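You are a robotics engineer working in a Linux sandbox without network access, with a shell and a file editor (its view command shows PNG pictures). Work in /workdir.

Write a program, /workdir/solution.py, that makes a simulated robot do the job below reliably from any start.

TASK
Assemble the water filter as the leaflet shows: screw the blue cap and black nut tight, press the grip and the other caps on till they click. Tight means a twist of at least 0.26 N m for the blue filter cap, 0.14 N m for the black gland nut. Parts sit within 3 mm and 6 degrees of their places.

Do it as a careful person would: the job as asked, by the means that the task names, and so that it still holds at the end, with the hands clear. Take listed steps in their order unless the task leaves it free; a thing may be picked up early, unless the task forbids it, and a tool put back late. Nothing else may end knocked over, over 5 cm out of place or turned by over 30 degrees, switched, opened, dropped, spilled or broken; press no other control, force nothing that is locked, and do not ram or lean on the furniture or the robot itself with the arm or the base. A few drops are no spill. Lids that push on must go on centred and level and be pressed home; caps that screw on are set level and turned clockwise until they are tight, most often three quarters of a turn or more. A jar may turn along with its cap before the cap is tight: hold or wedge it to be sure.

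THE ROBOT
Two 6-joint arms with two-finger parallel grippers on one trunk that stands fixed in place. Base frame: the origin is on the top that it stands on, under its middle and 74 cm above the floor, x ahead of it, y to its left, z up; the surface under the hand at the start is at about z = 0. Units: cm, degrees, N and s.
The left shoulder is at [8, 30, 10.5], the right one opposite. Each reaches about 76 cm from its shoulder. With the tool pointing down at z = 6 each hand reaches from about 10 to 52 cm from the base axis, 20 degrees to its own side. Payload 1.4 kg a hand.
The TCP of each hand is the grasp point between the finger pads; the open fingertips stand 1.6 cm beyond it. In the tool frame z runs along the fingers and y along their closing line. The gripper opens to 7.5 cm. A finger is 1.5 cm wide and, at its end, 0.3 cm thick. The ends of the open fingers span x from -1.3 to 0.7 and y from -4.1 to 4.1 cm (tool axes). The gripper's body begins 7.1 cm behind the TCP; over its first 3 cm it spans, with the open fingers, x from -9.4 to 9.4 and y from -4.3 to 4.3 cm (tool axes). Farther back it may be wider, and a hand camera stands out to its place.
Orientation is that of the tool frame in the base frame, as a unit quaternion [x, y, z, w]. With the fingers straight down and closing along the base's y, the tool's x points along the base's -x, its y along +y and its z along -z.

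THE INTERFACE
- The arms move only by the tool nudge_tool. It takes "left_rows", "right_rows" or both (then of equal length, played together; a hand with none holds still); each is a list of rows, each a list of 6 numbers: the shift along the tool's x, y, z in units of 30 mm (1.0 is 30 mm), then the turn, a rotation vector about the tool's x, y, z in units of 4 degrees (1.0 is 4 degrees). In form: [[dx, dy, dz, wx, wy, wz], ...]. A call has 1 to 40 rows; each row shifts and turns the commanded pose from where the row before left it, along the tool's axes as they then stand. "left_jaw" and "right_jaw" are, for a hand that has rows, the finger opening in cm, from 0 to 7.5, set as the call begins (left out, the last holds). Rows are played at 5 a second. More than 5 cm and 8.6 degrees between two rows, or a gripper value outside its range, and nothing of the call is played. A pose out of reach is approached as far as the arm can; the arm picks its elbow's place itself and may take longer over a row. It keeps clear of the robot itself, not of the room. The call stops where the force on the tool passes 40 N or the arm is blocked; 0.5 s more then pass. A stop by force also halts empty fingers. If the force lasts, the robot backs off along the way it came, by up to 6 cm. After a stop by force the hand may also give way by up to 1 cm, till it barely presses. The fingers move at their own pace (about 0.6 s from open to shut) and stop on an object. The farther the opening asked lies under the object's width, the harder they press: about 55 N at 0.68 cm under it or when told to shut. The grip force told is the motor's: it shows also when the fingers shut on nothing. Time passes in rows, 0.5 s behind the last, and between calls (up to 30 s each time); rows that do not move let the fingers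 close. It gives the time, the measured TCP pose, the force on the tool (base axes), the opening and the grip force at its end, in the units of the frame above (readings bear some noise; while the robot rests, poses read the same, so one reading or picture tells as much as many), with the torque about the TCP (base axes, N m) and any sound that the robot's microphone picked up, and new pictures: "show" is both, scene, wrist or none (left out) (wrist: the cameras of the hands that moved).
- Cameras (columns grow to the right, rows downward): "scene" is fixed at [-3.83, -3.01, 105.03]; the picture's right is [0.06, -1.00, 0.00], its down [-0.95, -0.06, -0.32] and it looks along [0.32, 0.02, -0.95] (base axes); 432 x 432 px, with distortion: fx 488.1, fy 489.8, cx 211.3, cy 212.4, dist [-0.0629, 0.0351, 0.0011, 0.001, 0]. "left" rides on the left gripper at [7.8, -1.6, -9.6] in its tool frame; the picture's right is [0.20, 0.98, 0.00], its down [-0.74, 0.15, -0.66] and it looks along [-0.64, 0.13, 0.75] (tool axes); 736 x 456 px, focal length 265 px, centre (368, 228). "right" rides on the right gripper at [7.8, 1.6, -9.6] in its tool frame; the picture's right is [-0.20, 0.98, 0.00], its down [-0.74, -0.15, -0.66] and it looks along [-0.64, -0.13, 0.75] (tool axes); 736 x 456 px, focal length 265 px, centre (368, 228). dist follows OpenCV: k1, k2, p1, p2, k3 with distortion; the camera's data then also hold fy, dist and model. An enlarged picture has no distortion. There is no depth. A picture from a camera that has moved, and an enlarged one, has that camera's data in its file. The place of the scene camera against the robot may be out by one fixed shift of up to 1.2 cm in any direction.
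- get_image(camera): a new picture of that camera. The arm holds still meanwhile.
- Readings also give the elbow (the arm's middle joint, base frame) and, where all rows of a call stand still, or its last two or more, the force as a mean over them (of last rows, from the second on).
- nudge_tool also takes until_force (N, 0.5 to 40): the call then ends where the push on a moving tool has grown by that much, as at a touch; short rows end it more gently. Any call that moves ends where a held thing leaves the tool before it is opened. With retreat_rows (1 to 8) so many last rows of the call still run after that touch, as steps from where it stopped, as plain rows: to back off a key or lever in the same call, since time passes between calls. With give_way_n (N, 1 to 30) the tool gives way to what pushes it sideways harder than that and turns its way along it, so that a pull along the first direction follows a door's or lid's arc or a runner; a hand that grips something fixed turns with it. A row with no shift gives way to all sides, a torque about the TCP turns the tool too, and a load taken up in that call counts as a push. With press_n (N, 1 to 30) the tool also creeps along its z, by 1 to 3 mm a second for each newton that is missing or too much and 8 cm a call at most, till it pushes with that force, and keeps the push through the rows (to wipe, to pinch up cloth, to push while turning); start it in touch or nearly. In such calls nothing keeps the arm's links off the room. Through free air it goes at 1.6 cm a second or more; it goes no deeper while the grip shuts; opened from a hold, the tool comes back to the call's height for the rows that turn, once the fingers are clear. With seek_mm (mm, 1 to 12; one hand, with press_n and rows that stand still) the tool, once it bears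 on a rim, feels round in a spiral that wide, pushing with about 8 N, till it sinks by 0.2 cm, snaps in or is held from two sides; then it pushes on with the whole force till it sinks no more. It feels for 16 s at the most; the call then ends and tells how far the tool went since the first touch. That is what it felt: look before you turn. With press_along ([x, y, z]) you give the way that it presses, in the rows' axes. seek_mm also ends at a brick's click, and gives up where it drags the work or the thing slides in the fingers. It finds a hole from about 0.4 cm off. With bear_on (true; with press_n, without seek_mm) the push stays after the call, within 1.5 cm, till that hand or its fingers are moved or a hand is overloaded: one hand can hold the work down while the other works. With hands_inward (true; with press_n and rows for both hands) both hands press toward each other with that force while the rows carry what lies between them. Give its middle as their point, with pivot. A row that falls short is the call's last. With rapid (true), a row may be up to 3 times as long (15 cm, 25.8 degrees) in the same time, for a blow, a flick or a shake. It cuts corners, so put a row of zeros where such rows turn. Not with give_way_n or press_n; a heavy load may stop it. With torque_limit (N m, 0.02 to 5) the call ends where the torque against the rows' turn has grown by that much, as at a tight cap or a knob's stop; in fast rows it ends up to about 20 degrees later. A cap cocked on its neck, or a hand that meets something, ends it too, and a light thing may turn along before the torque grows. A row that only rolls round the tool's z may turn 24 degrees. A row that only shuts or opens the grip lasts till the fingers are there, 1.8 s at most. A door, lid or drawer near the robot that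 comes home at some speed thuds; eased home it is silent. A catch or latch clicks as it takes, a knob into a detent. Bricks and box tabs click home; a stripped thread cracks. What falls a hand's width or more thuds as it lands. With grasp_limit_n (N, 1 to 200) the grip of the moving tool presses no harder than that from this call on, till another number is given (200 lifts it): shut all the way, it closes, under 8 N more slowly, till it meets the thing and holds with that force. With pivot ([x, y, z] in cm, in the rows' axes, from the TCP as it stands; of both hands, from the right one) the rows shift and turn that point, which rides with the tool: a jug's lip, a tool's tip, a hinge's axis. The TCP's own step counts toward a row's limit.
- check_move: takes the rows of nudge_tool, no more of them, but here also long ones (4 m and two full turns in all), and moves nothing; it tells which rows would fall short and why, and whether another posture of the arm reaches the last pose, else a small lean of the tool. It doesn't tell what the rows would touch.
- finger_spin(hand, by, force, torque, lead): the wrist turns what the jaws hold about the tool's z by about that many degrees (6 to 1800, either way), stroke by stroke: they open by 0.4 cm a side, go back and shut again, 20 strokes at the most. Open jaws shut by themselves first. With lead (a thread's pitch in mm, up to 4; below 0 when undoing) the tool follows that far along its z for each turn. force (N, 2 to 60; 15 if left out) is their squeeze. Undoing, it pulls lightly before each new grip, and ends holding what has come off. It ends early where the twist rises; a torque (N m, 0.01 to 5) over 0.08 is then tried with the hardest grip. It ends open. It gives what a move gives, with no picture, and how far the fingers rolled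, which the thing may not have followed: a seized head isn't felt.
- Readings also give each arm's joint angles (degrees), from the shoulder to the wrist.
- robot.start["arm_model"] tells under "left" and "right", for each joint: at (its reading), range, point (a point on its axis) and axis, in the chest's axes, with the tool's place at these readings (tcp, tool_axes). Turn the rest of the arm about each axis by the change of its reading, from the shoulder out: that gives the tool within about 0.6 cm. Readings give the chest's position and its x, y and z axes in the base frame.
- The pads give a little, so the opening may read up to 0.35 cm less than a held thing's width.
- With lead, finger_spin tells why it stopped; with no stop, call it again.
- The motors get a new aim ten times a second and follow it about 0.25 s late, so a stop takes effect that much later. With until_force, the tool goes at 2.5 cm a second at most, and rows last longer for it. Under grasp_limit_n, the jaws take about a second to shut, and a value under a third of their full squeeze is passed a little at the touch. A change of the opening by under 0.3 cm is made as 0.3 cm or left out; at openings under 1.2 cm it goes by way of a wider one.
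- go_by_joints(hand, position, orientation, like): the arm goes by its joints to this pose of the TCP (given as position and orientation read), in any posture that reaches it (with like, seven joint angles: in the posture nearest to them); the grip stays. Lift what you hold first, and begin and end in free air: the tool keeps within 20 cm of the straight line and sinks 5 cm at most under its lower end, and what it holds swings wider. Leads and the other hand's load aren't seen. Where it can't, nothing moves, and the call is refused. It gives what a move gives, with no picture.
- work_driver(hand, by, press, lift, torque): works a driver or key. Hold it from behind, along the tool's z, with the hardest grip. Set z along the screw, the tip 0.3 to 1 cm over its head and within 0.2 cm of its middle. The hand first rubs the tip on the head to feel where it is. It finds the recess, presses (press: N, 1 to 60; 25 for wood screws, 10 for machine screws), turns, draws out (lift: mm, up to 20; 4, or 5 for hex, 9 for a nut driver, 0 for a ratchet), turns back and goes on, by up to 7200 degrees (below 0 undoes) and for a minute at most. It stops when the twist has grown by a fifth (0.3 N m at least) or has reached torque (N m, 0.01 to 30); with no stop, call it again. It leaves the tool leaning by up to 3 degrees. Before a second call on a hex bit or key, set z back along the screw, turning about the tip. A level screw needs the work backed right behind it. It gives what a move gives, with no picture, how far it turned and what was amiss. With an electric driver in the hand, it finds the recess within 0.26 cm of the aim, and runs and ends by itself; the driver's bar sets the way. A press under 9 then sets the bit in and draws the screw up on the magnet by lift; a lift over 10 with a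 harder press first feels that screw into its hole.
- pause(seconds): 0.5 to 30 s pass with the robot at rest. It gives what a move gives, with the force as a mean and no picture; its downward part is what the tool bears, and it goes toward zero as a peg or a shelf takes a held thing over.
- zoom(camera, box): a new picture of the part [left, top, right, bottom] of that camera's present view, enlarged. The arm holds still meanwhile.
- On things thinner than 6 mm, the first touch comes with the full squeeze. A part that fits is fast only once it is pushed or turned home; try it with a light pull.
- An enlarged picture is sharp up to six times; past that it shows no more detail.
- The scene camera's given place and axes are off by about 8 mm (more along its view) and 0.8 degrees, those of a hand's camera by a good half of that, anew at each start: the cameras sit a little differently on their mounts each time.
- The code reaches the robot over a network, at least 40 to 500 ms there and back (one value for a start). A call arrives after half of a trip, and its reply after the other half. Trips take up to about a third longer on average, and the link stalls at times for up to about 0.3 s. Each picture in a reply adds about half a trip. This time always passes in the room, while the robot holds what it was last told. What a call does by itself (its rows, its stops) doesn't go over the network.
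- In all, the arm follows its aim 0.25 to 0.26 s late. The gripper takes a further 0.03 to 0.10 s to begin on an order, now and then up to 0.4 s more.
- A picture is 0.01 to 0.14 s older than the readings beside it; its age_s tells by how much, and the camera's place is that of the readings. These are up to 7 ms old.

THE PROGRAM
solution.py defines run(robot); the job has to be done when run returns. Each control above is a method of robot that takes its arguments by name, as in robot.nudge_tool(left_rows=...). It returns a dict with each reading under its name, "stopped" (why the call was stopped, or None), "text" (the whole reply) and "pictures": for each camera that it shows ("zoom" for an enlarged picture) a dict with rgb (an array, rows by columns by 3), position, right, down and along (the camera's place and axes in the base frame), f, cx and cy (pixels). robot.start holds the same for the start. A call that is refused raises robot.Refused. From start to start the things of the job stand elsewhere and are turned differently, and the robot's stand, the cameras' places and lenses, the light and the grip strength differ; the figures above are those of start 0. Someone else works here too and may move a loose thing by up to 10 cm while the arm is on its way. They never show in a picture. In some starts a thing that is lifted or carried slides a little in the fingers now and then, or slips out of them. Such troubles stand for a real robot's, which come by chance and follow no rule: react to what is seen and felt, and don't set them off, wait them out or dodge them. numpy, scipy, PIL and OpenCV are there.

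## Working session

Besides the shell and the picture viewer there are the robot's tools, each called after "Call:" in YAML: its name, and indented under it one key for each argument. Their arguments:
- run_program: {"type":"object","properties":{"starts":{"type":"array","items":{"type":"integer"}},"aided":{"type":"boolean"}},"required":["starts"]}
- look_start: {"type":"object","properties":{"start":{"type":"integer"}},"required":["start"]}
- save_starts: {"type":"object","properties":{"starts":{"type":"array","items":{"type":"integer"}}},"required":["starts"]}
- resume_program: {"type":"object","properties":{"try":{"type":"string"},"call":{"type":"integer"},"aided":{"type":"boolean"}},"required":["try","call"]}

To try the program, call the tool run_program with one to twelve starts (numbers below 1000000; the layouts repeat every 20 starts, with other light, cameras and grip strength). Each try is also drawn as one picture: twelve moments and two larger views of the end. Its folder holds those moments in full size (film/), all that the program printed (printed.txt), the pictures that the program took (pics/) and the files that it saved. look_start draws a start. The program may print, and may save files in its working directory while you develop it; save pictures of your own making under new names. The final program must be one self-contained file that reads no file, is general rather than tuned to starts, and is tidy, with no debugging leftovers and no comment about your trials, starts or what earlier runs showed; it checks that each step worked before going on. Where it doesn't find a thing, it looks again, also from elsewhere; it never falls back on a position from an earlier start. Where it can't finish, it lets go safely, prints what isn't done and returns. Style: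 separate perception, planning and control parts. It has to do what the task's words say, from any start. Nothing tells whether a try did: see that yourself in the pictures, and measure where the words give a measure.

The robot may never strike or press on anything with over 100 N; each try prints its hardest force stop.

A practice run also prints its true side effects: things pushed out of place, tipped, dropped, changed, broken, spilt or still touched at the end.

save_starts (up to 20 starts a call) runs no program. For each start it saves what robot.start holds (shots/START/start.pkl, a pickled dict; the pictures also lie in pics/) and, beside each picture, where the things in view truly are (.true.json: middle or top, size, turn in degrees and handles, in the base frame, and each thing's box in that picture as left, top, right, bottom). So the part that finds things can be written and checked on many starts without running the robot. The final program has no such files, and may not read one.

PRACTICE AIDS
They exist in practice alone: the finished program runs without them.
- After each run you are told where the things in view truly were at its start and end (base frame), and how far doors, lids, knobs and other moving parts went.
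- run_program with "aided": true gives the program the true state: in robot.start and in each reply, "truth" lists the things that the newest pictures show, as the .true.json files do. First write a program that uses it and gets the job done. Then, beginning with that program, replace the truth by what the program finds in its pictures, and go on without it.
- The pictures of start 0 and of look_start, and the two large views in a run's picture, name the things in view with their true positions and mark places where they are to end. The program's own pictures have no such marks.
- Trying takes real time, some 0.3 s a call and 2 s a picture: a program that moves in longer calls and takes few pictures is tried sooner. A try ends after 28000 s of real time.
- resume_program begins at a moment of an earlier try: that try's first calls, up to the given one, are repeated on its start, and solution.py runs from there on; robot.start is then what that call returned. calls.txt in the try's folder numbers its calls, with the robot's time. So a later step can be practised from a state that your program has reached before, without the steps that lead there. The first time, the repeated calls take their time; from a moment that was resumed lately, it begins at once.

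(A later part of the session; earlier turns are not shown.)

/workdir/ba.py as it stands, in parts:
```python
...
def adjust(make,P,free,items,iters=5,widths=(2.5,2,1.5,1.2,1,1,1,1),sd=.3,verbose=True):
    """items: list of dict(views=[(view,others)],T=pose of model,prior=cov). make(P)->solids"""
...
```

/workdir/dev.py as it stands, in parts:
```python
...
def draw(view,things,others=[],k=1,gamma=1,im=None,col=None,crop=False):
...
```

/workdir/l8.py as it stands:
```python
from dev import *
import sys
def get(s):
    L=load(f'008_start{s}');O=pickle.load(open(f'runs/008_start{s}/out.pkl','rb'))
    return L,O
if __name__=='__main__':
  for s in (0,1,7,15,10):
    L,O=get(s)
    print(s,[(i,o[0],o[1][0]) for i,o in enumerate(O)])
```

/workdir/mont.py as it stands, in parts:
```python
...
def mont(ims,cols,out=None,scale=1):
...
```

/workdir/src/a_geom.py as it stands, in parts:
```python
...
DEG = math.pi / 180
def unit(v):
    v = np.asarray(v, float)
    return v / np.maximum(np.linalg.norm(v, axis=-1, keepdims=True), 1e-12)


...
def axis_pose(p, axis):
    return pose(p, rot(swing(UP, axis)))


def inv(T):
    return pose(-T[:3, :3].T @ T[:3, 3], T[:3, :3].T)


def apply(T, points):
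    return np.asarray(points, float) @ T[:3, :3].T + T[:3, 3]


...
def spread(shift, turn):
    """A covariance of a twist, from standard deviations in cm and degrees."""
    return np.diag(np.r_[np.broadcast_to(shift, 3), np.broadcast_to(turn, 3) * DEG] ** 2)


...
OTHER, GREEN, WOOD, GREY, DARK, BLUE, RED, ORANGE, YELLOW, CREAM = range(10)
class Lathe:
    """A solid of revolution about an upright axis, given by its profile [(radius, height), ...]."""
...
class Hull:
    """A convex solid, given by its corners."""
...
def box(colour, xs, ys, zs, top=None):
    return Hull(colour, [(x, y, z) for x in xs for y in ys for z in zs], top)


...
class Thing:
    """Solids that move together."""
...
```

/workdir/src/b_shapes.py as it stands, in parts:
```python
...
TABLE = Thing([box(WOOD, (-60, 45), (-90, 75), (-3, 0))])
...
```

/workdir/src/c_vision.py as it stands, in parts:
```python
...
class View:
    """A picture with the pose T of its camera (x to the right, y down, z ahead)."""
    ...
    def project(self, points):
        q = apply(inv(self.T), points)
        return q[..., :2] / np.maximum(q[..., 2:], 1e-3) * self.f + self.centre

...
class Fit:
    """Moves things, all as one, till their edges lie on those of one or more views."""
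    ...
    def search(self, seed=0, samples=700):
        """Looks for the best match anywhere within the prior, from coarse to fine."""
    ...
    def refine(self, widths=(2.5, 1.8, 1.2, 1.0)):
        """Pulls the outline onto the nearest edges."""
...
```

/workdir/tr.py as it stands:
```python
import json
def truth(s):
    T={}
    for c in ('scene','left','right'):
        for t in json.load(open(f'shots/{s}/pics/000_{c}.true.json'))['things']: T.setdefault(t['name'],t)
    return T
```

View /workdir/v/a.png

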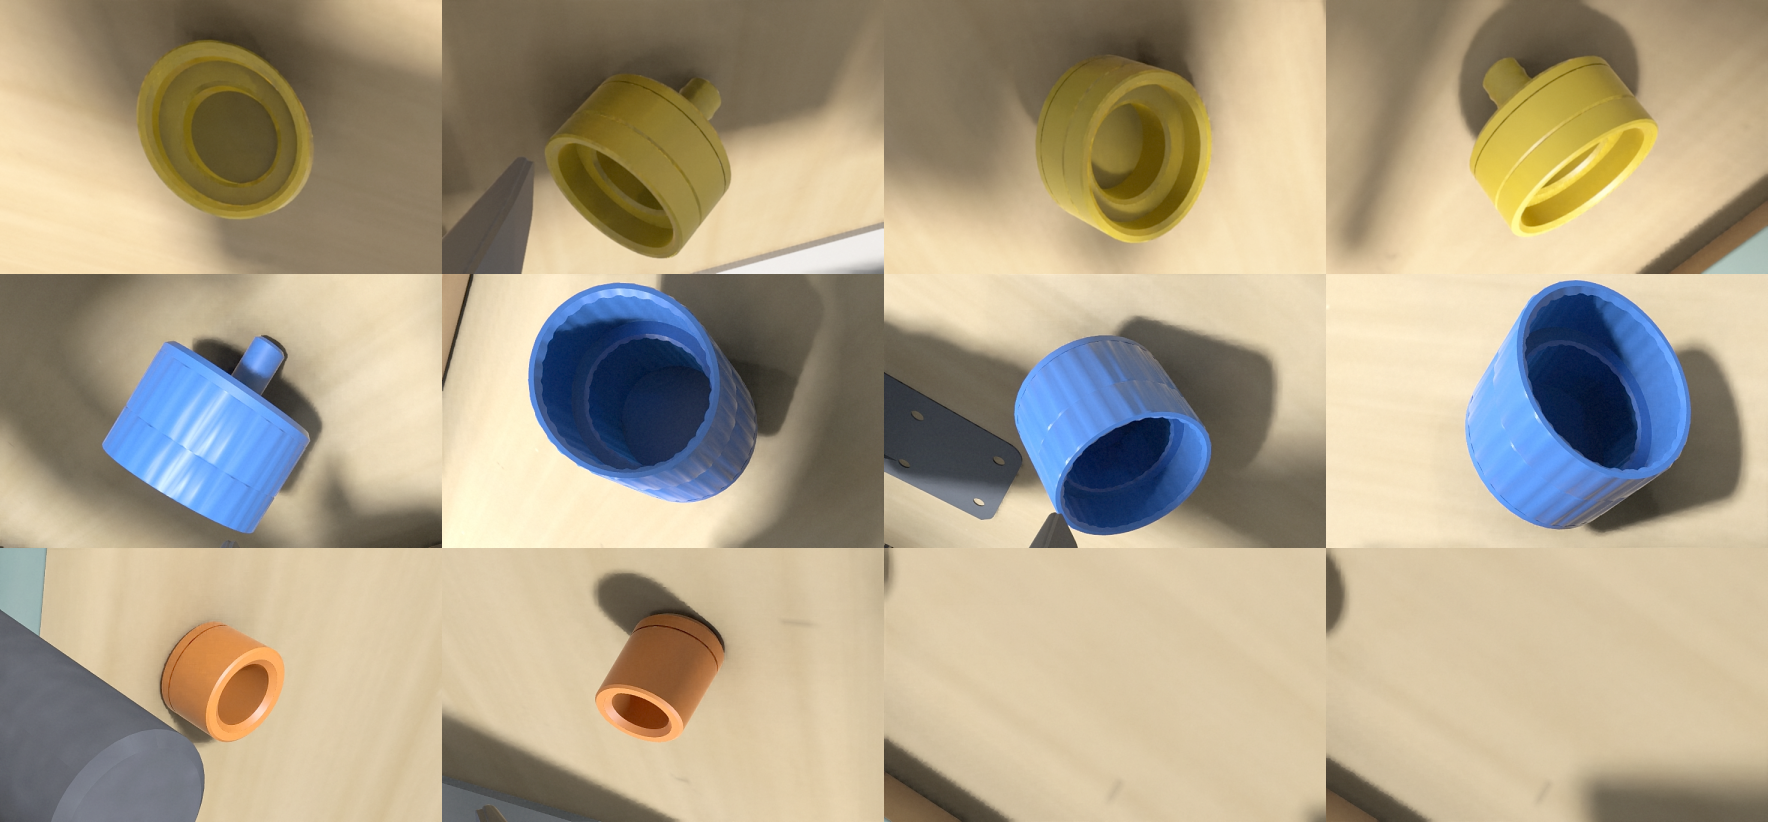

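View /workdir/v/b.png

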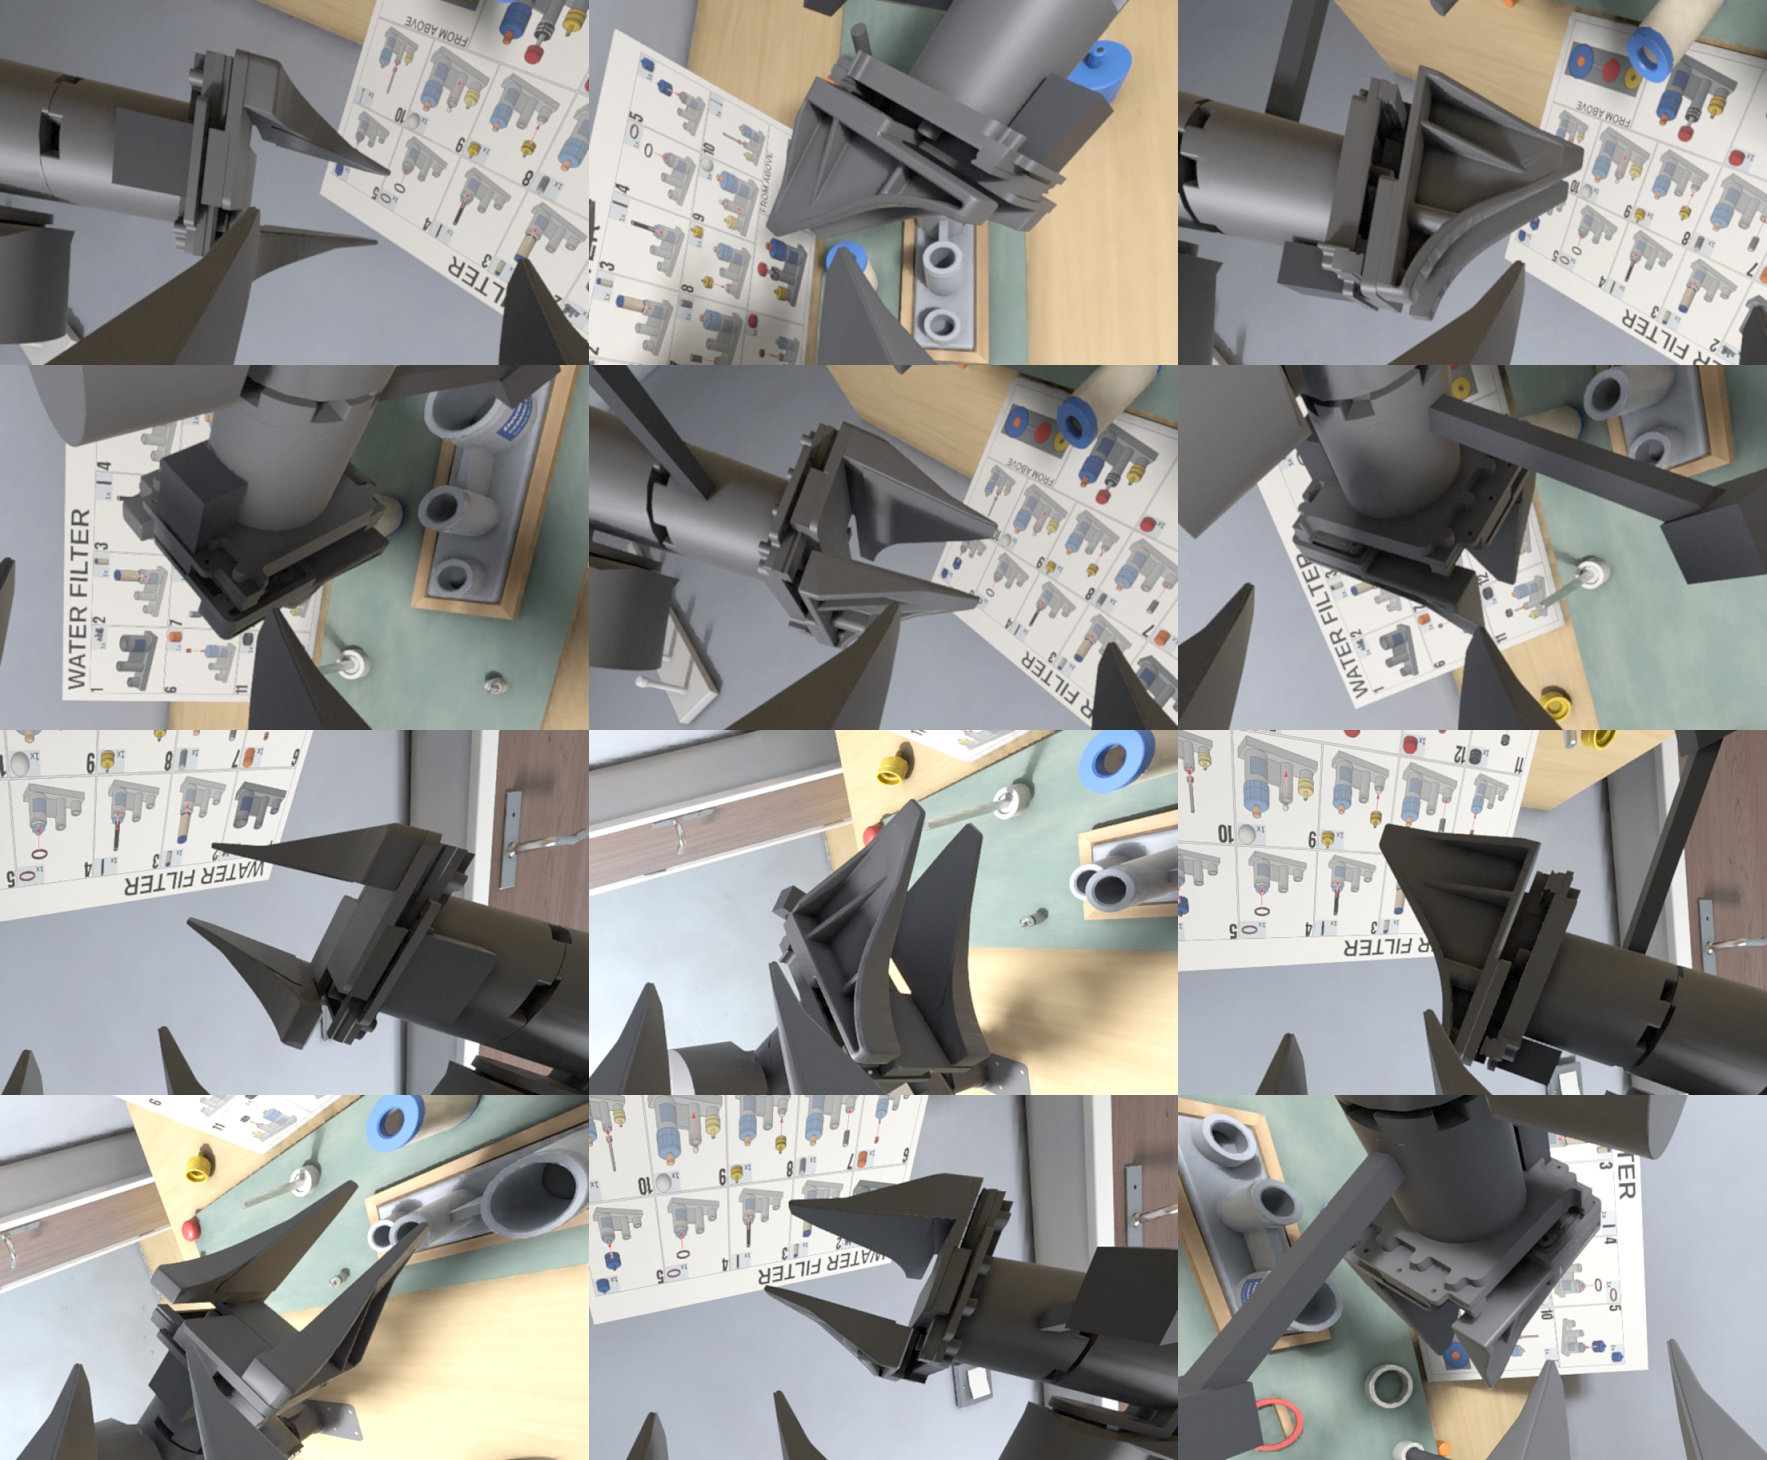

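```bash
cd /workdir; cat > fitparts.py <<'E'
from l8 import *
from ba import adjust
from tr import truth
import sys,json
def view(L,o): return View(list(L[o[3]][2]['pictures'].values())[0],o[4])
M={
'mesh strainer':(lambda P:[Lathe(GREY,[(0,0),(P['r']-P['c'],0),(P['r'],P['c']),(P['r'],P['h']-P['c']),(P['r']-P['c'],P['h']),(0,P['h'])])],dict(r=.98,c=.1,h=3.8)),
'yellow inlet cap':(lambda P:[Lathe(YELLOW,[(0,P['d2']),(P['i2'],P['d2']),(P['i2'],P['d1']),(P['i1'],P['d1']),(P['i1'],.1),(P['i1']+.1,0),(P['r']-.04,0),(P['r'],.04),(P['r'],P['h1']-P['c']),(P['r']-P['c'],P['h1']),(P['s'],P['h1']),(P['s'],P['h']-.1),(P['s']-.1,P['h']),(0,P['h'])])],dict(r=1.95,c=.15,h1=2.3,h=4.1,s=.48,i1=1.62,i2=1.05,d1=.9,d2=1.9)),
'black gland nut':(lambda P:[Lathe(DARK,[(P['i'],P['h']),(P['i'],P['d']),(P['i1'],P['d']),(P['i1'],0),(P['r'],0),(P['r'],P['h']),(P['i'],P['h'])])],dict(r=1.9,h=1.8,i=.53,d=1.,i1=1.62)),
'red palm grip':(lambda P:[Lathe(RED,[(0,0),(P['r'],0),(P['r'],P['h1']),(P['r2'],P['h2']),(P['r3'],P['h']),(0,P['h'])])],dict(r=1.9,h1=1.7,r2=1.5,h2=2.15,r3=.7,h=2.3)),
'cream ceramic cartridge':(lambda P:[Lathe([BLUE,BLUE,BLUE,CREAM,BLUE,BLUE,BLUE,BLUE,BLUE,CREAM],[(P['i'],0),(P['r']-.1,0),(P['r'],.1),(P['r'],P['b']),(P['r'],P['h']-P['t']),(P['r'],P['h']-P['c']),(P['r']-P['c'],P['h']),(P['i']+P['ci'],P['h']),(P['i'],P['h']-P['ci']),(P['i'],P['h']-P['t']),(P['i'],0)])],dict(r=1.97,h=9.1,b=.7,t=.7,c=.05,i=.95,ci=.12)),
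'black carbon core':(lambda P:[Lathe(DARK,[(0,0),(P['r']-P['c'],0),(P['r'],P['c']),(P['r'],P['h']-P['c']),(P['r']-P['c'],P['h']),(0,P['h'])]),Lathe(GREY,[(P['R'],0),(P['R'],P['H']),(P['I']+.12,P['H']),(P['I'],P['H']-.12),(P['I'],0)])],dict(r=.88,c=.1,h=9.7,R=1.49,H=2.,I=.96)),
'pump piston':(lambda P:[Lathe(GREY,[(P['r'],0),(P['r'],P['h1']),(P['s'],P['h1']),(P['s'],P['h']-P['c']),(P['s']-P['c'],P['h']),(0,P['h'])]),Lathe(GREY,[(P['R'],0),(P['R'],P['H']),(P['I']+P['ci'],P['H']),(P['I'],P['H']-P['ci']),(P['I'],0)])],dict(r=.98,c=.1,h1=1.2,s=.47,h=11.2,R=1.56,H=1.57,I=1.05,ci=.12)),
'red gasket':(lambda P:[Lathe(RED,[(P['i'],0),(P['r'],0),(P['r'],P['h']-.04),(P['r']-.04,P['h']),(P['i']+P['c'],P['h']),(P['i'],P['h']-P['c']),(P['i'],0)])],dict(r=2.5,i=2.03,h=.6,c=.1)),
'blue filter cap':(lambda P:[Lathe(BLUE,[(0,P['d2']),(P['i2'],P['d2']),(P['i2'],P['d1']),(P['i1'],P['d1']),(P['i1'],.1),(P['i1']+.1,0),(P['r'],0),(P['r'],P['h1']-P['c']),(P['r']-P['c'],P['h1']),(P['s'],P['h1']),(P['s'],P['h']-P['cs']),(P['s']-P['cs'],P['h']),(0,P['h'])])],dict(r=2.92,c=.2,h1=4.1,h=6.2,s=.58,cs=.12,i1=2.6,i2=2.05,d1=1.8,d2=3.7)),
'orange dust cap':(lambda P:[Lathe(ORANGE,[(0,P['d']),(P['i'],P['d']),(P['i'],P['ci']),(P['i']+P['ci'],0),(P['r'],0),(P['r'],P['h']-P['c']),(P['r']-P['c'],P['h']),(0,P['h'])])],dict(r=.92,h=1.9,c=.14,i=.6,ci=.1,d=1.5)),
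'steel valve ball':(lambda P:[Lathe(GREY,[(P['r']*math.sin(a),P['z']-P['r']*math.cos(a)) for a in np.linspace(0,math.pi,13)]),Lathe(GREY,[(P['R'],0),(P['R'],P['H']),(.3,P['H'])])],dict(r=.7,z=1.6,R=.65,H=1.1)),
}
D={s:get(s) for s in (0,1,7,15,10)}
names=[n for n in M if any(k in n for k in sys.argv[1:])]
allim=[]
for n in names:
    make,P=M[n];items=[]
    for s,(L,O) in D.items():
        tr=L[0][2]['truth'];tr=tr['things'] if isinstance(tr,dict) else tr
        t={x['name']:x for x in tr}.get(n)
        if t is None: continue
        obs=[o for o in O if o[0]==n]
        if not obs: continue
        if n.startswith('yellow') and s==1: continue
        if n.startswith('orange') and s==10: obs=obs[:2]
        vs=[view(L,o) for o in obs];c=obs[0][6];h=P.get('h',3.2);tilt=t['tilt']
        best=None
        for az in (np.arange(8)*math.pi/4 if 5<tilt<175 else [0]):
            ax=np.array([math.sin(tilt*DEG)*math.cos(az),math.sin(tilt*DEG)*math.sin(az),math.cos(tilt*DEG)])
            T=axis_pose(c-ax*h/2,ax)
            f=Fit([Thing(make(P),T)],[(v,[TABLE]) for v in vs],c,spread(.4,[12,12,12] if 5<tilt<175 else [1,1,.1])).search().refine()
            if best is None or f.score>best.score: best=f
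        for v in vs:
            f=Fit([Thing(make(P),best.T)],[(v,[TABLE])],c,spread(.15,.5)).search().refine((4,3,2,1.5))
            items.append(dict(views=[(v,[TABLE])],T=f.T,prior=spread(.1,.5)))
    print(n,len(items),t and t['size'])
    P=adjust(make,P,list(P),items,iters=7,widths=(6,5,4,3,2,1.5,1.2),verbose=False,sd=.15)
    allim+=[draw(I['views'][0][0],[Thing(make(P),I['T'])],[TABLE],gamma=.7) for I in (items[:3]+items[-1:])]
mont(allim,4,'v/a.png',.62)
E
python fitparts.py strainer yellow nut grip cartridge core
```

```text
mesh strainer 6 [2.0, 2.0, 3.8]
r=0.988 c=0.119 h=3.760
yellow inlet cap 7 [3.9, 3.9, 4.1]
r=1.923 c=0.150 h1=2.266 h=4.036 s=0.476 i1=1.620 i2=1.093 d1=0.874 d2=1.839
black gland nut 6 [3.9, 3.9, 1.8]
r=1.885 h=1.772 i=0.545 d=1.046 i1=1.659?
red palm grip 6 [3.8, 3.8, 2.3]
r=1.944 h1=1.600 r2=1.573 h2=2.075 r3=0.789 h=2.330
cream ceramic cartridge 6 [4.0, 4.0, 9.1]
r=1.972 h=9.194 b=0.670 t=0.861 c=0.030 i=0.938 ci=0.122
black carbon core 6 [1.8, 1.8, 9.7]
r=0.892 c=0.122 h=9.798 R=1.506 H=1.952 I=0.967
```

View /workdir/v/a.png

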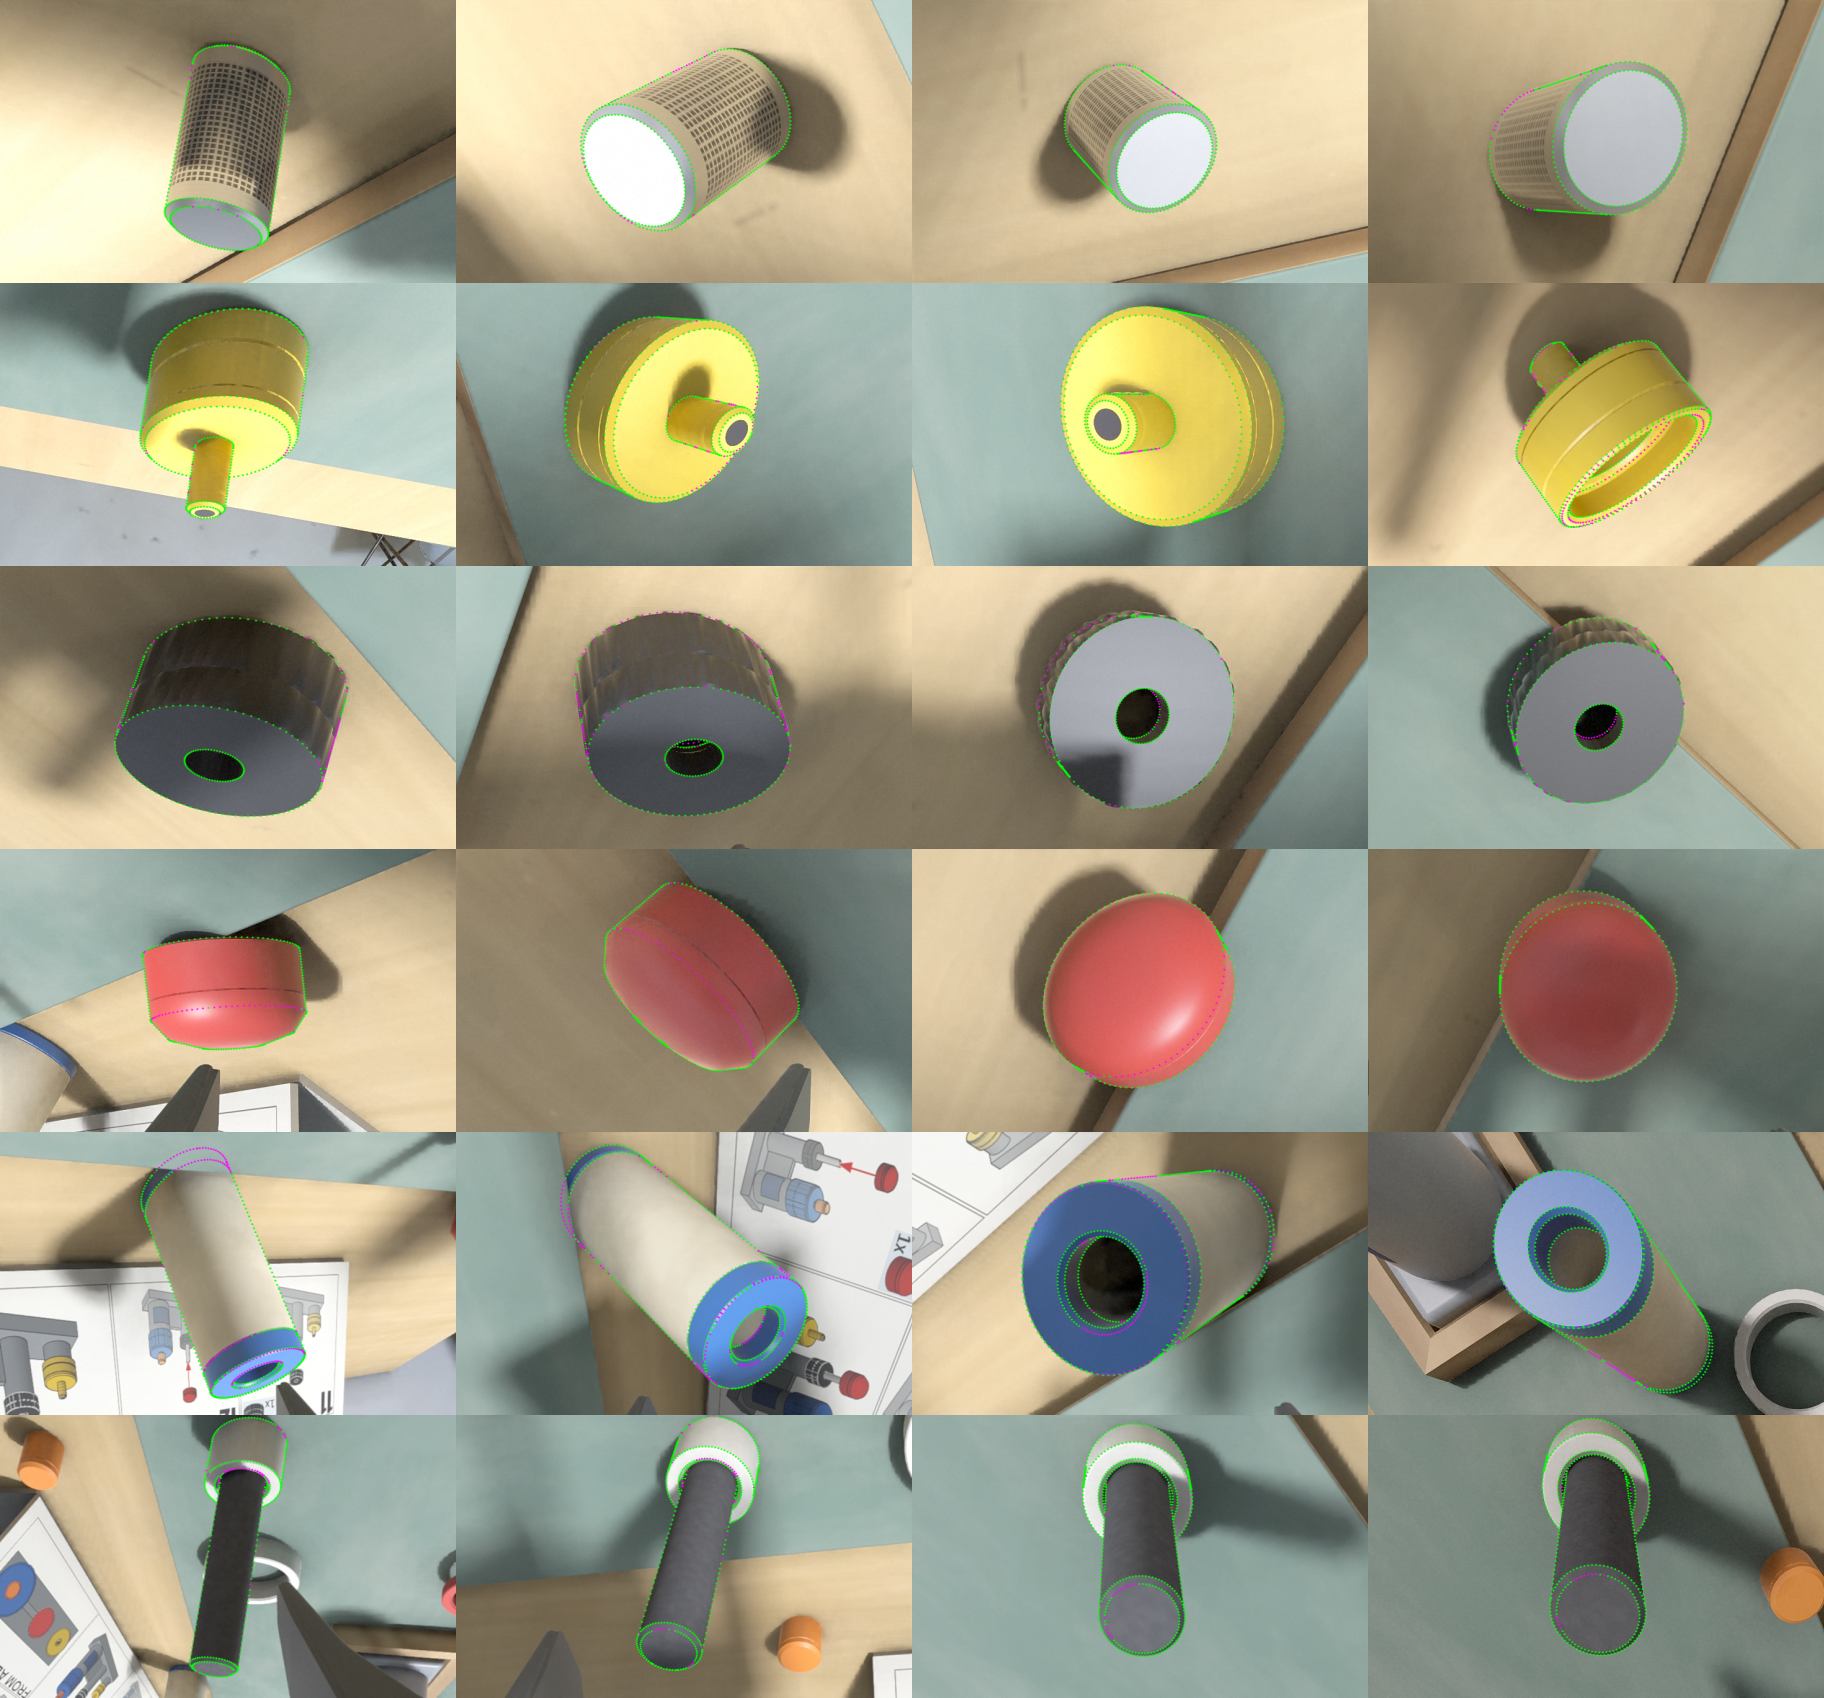

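```bash
cd /workdir; python fitparts.py piston gasket blue orange ball; cat > fitbody.py <<'E'
from l8 import *
from ba import adjust
def view(L,o): return View(list(L[o[3]][2]['pictures'].values())[0],o[4])
def tb(P,k,y): 
    R,I,H=P[k+'R'],P[k+'I'],P[k+'H']
    return Lathe(GREY,[(R,P['B']),(R,H-P['co']),(R-P['co'],H),(I+P['c'],H),(I,H-P['c']),(I,P['F']),(0,P['F'])],(0,y))
def make(P):
    ns=lambda c:Hull(WOOD,[(x,y,z) for x,y,zz in c for z in (1.5,zz)])
    cs=((P['nx'],P['ny'],P['nH']),(P['mx'],P['my'],P['nH']),(P['kx'],P['ky'],P['kH']))
    return [tb(P,'b',P['by']),tb(P,'p',P['py']),tb(P,'i',P['iy']),box(GREY,(-P['w'],P['w']),(-3.1,.3),(P['B'],P['wH'])),box(GREY,(-P['x'],P['x']),(-P['y'],P['y']),(1.5,P['B']-.1))]+\
     [ns([(s*x,t*y,z) for x,y,z in cs for t in (1,-1)]) for s in (1,-1)]+[ns([(t*x,s*y,z) for x,y,z in cs for t in (1,-1)]) for s in (1,-1)]
P=dict(bR=2.53,bI=2.03,bH=11,pR=1.6,pI=1.03,pH=11,iR=1.6,iI=1.05,iH=6.1,B=3.2,F=3.2,c=.12,co=.04,by=-5.6,py=1.8,iy=7,w=.4,wH=8.05,x=2.76,y=8.76,nx=4.07,ny=10.07,nH=2.93,mx=3.15,my=9.15,kx=2.85,ky=8.85,kH=2.6)
items=[]
for s in (0,1):
    L,O=get(s)
    for o in O:
        if o[0] in('big','pump','inlet'):
            v=view(L,o);c=o[6]
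            f=Fit([Thing(make(P))],[(v,[TABLE])],v.eye,spread(.15,.4)).search().refine((4,3,2,1.5))
            items.append(dict(views=[(v,[TABLE])],T=f.T,prior=spread(.1,.5)))
P=adjust(make,P,[k for k in P if k not in('by','iy')],items,iters=7,widths=(6,5,4,3,2,1.5,1.2),verbose=False,sd=.15)
mont([draw(I['views'][0][0],[Thing(make(P),I['T'])],[TABLE],gamma=.7) for I in items[:12]],3,'v/b.png',.8)
E
python fitbody.py
```

```text
pump piston 6 [2.0, 2.0, 11.2]
r=1.000 c=0.119 h1=1.226 s=0.496 h=11.131 R=1.558 H=1.506 I=1.053 ci=0.093
red gasket 6 [5.0, 5.0, 0.6]
r=2.513 i=2.028 h=0.543 c=0.100
blue filter cap 14 [5.9, 5.9, 6.2]
r=2.884 c=0.203 h1=4.161 h=6.211 s=0.588 cs=0.156 i1=2.588 i2=2.039 d1=1.590 d2=3.583
orange dust cap 8 [2.0, 2.0, 1.9]
r=0.943 h=1.796 c=0.144 i=0.611 ci=0.083 d=1.500?
steel valve ball 6 [1.4, 1.4, 1.4]
r=0.693 z=1.597 R=0.663 H=1.074
bR=2.550 bI=2.039 bH=11.003 pR=1.601 pI=1.042 pH=11.002 iR=1.602 iI=1.071 iH=6.102 B=3.199 F=3.309 c=0.123 co=0.051 py=1.795 w=0.390 wH=8.055 x=2.780 y=8.760 nx=4.066 ny=10.070 nH=2.899 mx=3.055 my=9.057 kx=2.819 ky=8.854 kH=2.495
```

View /workdir/v/a.png

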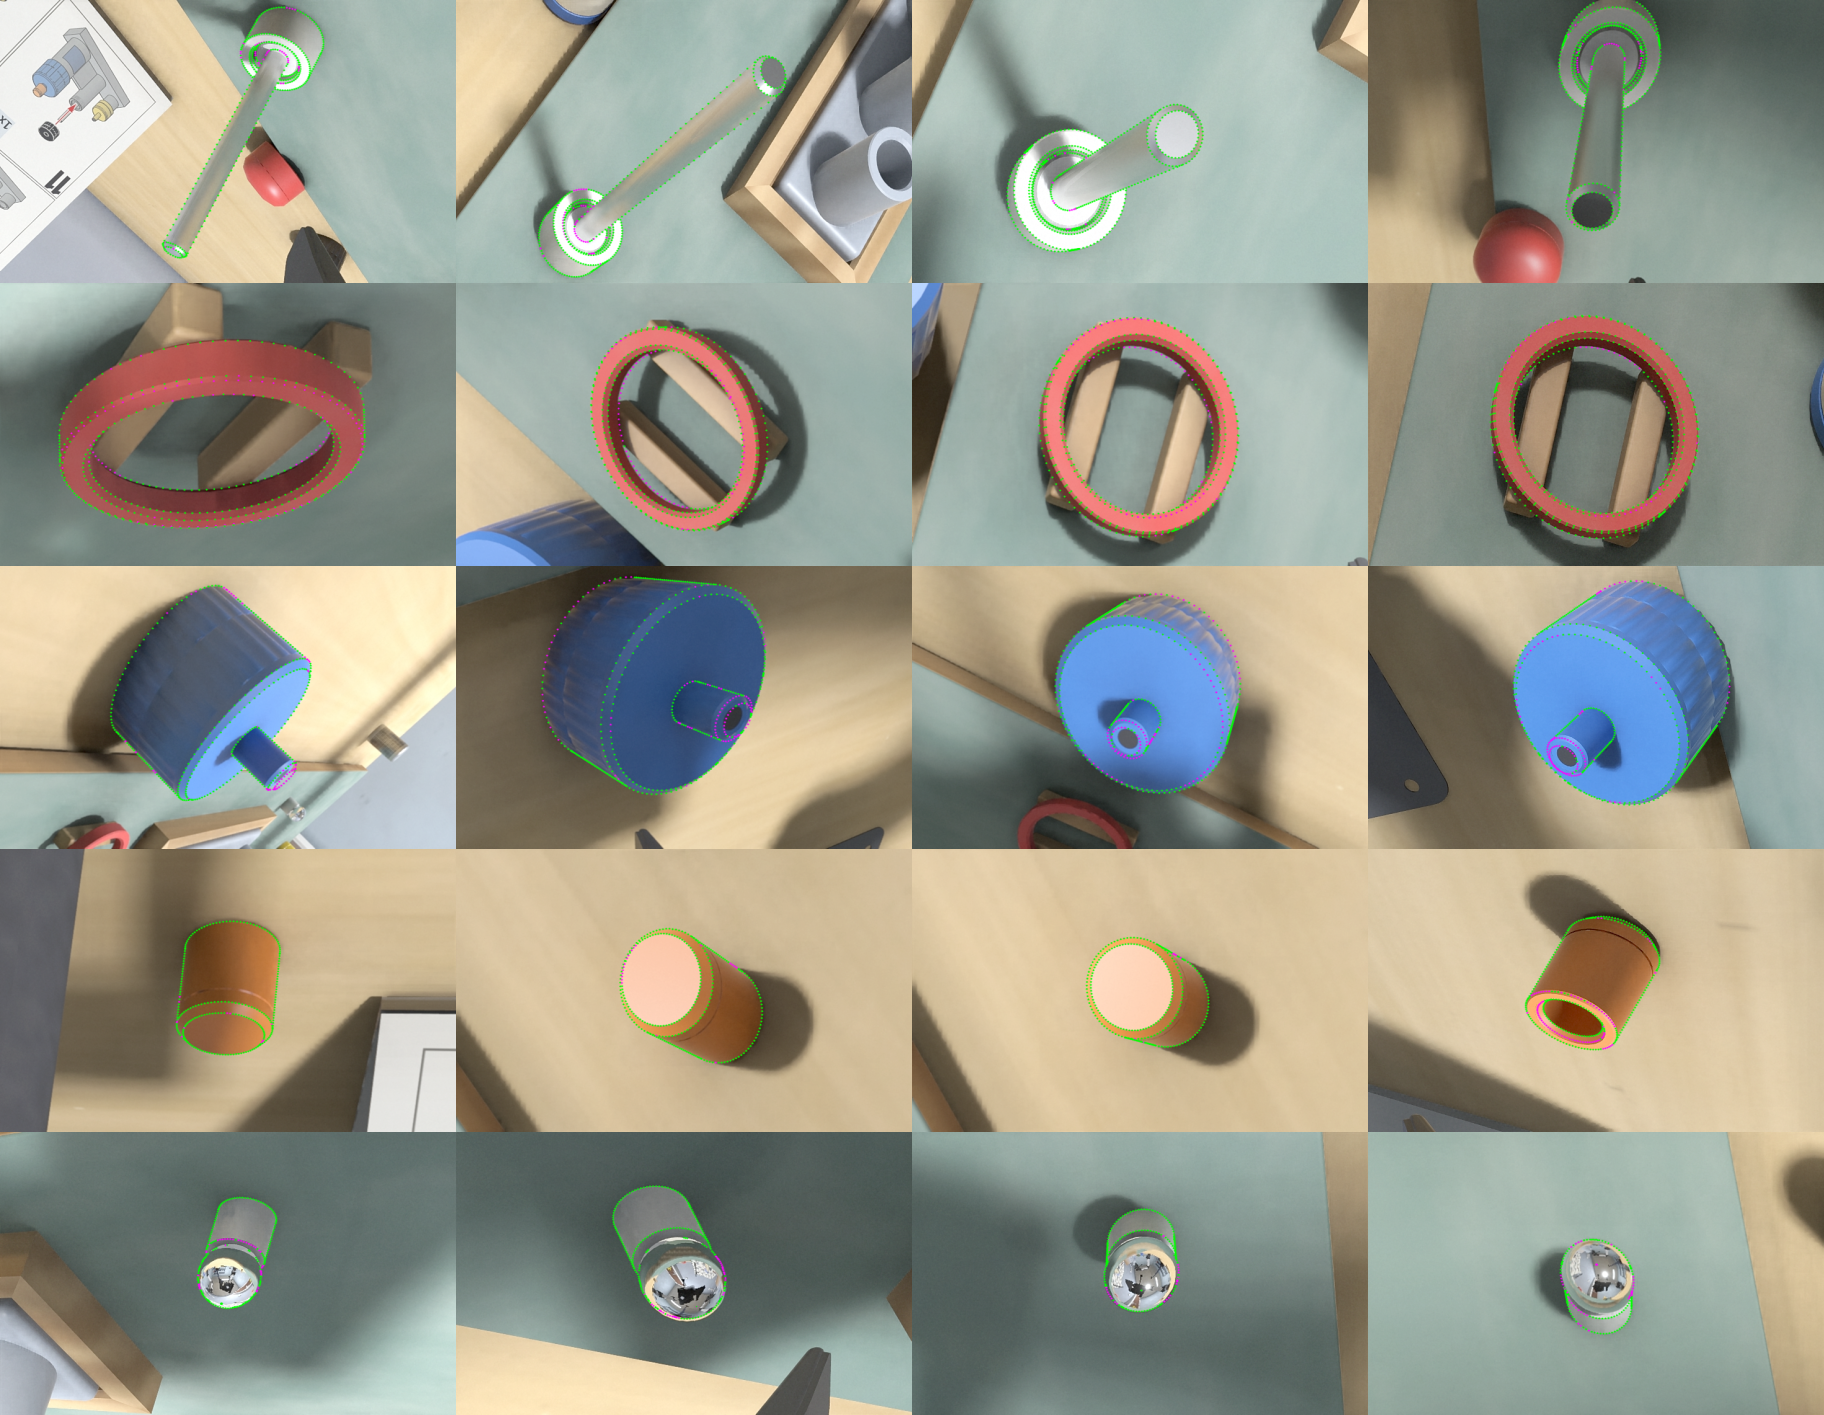

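View /workdir/v/b.png

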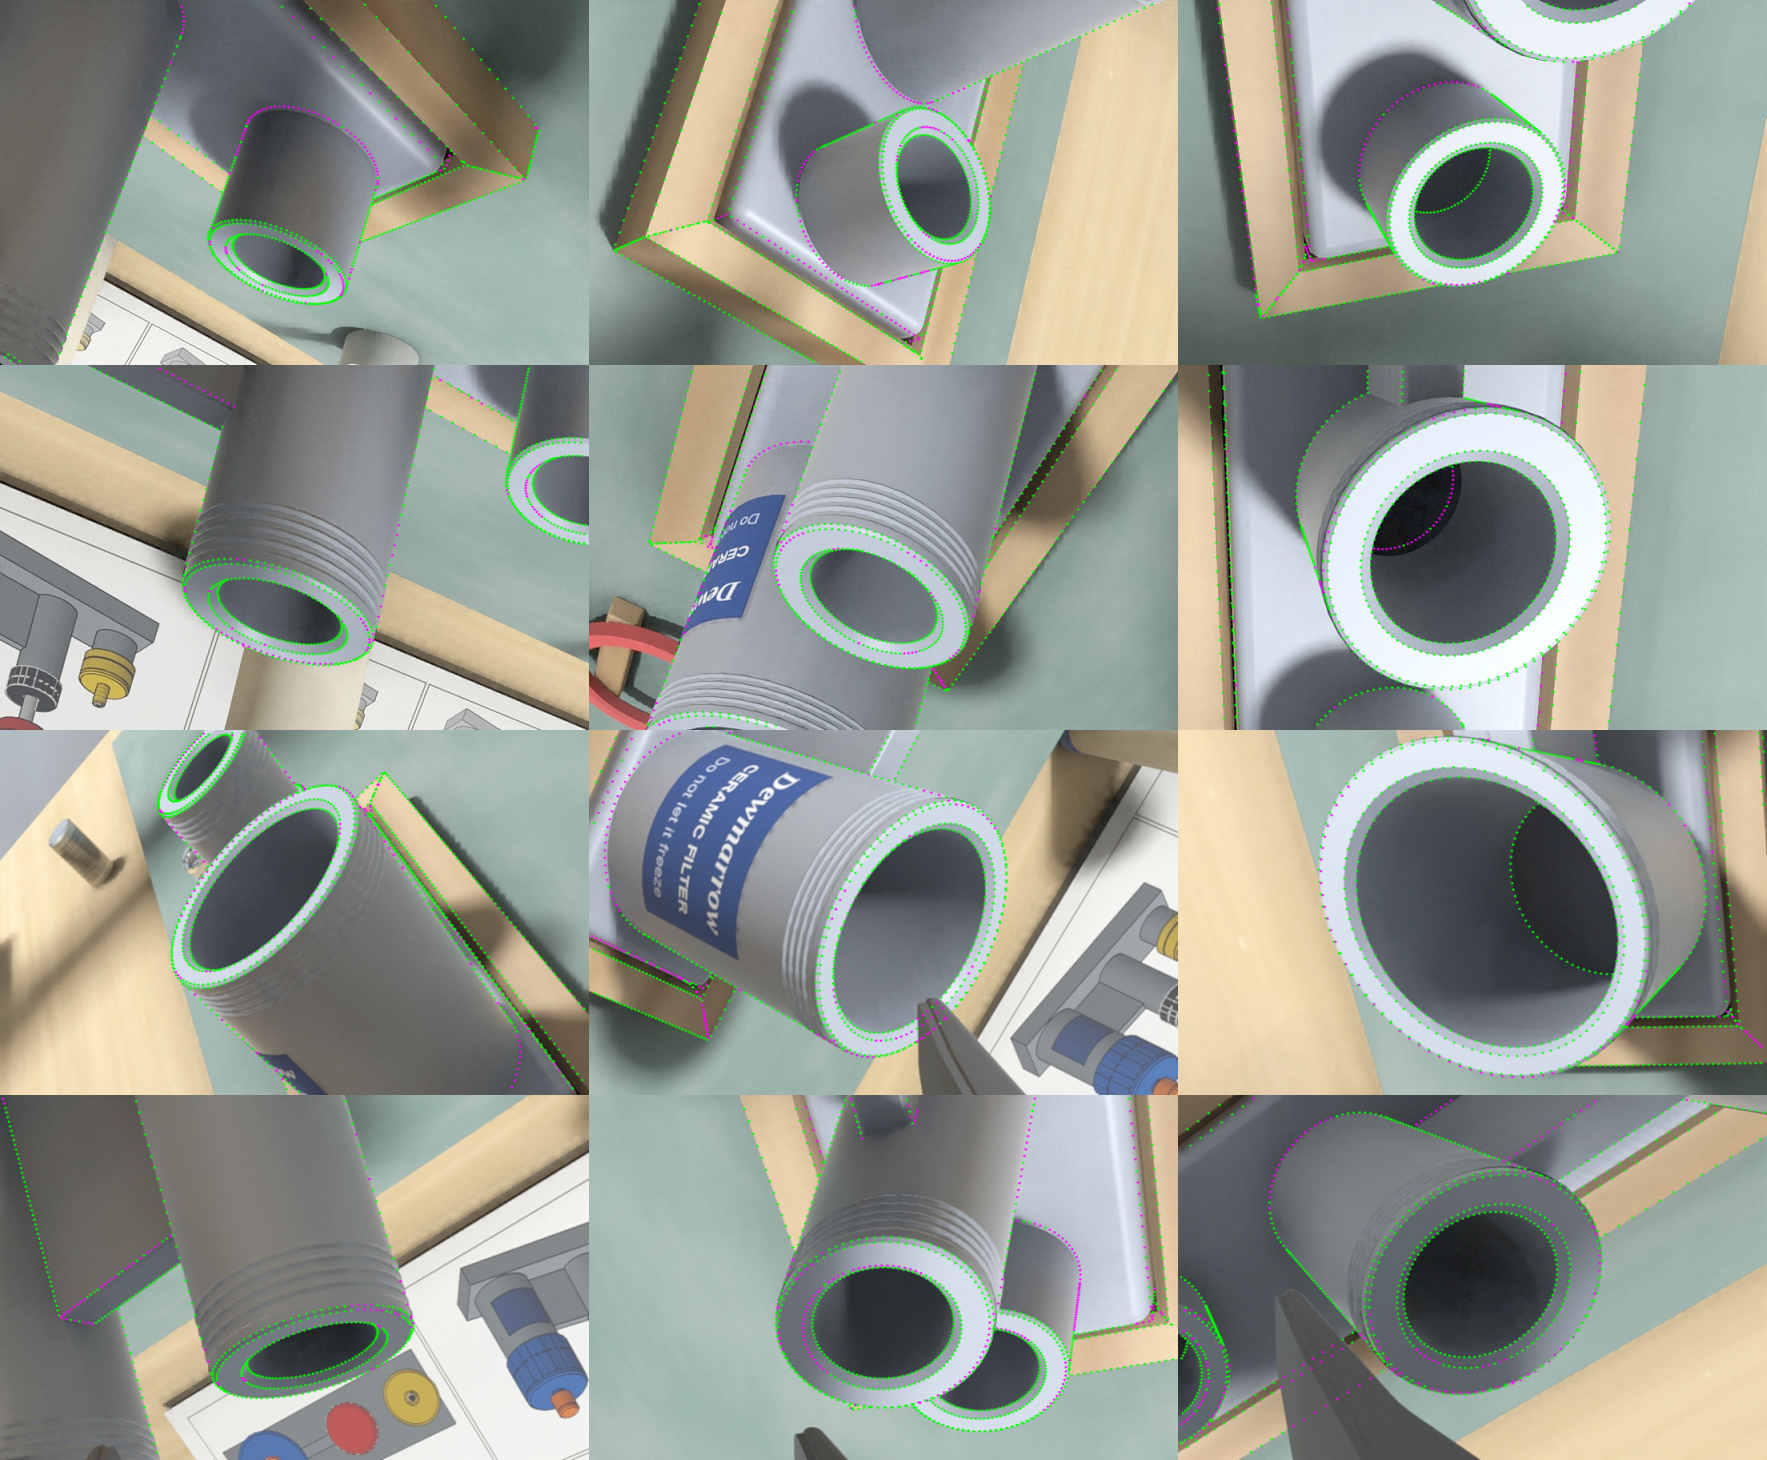

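```bash
cd /workdir; cat > t5.py <<'E'
from l8 import *
def rect(v,T,axis,val,xr,zr,k=36):
    a=np.arange(*xr,1/k);z=np.arange(*zr,1/k);A,Z=np.meshgrid(a,z)
    P=np.stack([A,0*A+val,Z] if axis=='y' else [0*A+val,A,Z],-1)
    px=v.project(apply(T,P)).astype(np.float32)
    im=cv2.remap((255*(v.rgb[:,:,::-1]/255.)**.6).astype(np.uint8),px,None,cv2.INTER_CUBIC)
    for g in range(int(xr[0]),int(xr[1])+1):
        for h in range(int(zr[0]),int(zr[1])+1):
            cv2.circle(im,(int((g-xr[0])*k),int((h-zr[0])*k)),3 if g%5==0 and h%5==0 else 1,(0,0,255) if g and h else (0,255,0),-1)
    return im
cand=[]
for s in (7,15,10):
    L,O=get(s)
    for i,o in enumerate(O):
        if o[0]=='hand':
            e=apply(inv(o[5]),o[4][:3,3]); cand.append((s,i,o[1],e,View(list(L[o[3]][2]['pictures'].values())[0],o[4]),o[5],o[6]))
side=sorted(cand,key=lambda c:-abs(unit(c[3]-[-1,0,-2])[1]))[:3]
front=sorted(cand,key=lambda c:-abs(unit(c[3]-[0,0,-2])[0]))[:3]
for c in side+front: print(c[:4],c[6])
mont([rect(c[4],c[5],'y',np.sign(c[3][1])*2.3,(-12,4),(-12,3)) for c in side]+[rect(c[4],c[5],'x',0,(-8,8),(-12,3)) for c in front],3,'v/a.png')
E
python t5.py
```

```text
(10, 19, 'right', array([  2.32, -25.21,  -5.17])) 4.01
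(10, 10, 'left', array([-4.96, 26.41,  0.85])) 4.01
(15, 12, 'right', array([ -5.71, -26.67,  -7.09])) 4.0
(10, 14, 'right', array([-28.16,   0.08,  -2.01])) 4.01
(15, 4, 'left', array([-29.15,  -0.1 ,  -3.66])) 4.0
(7, 4, 'left', array([-29.37,  -1.09,  -4.18])) 4.0
```

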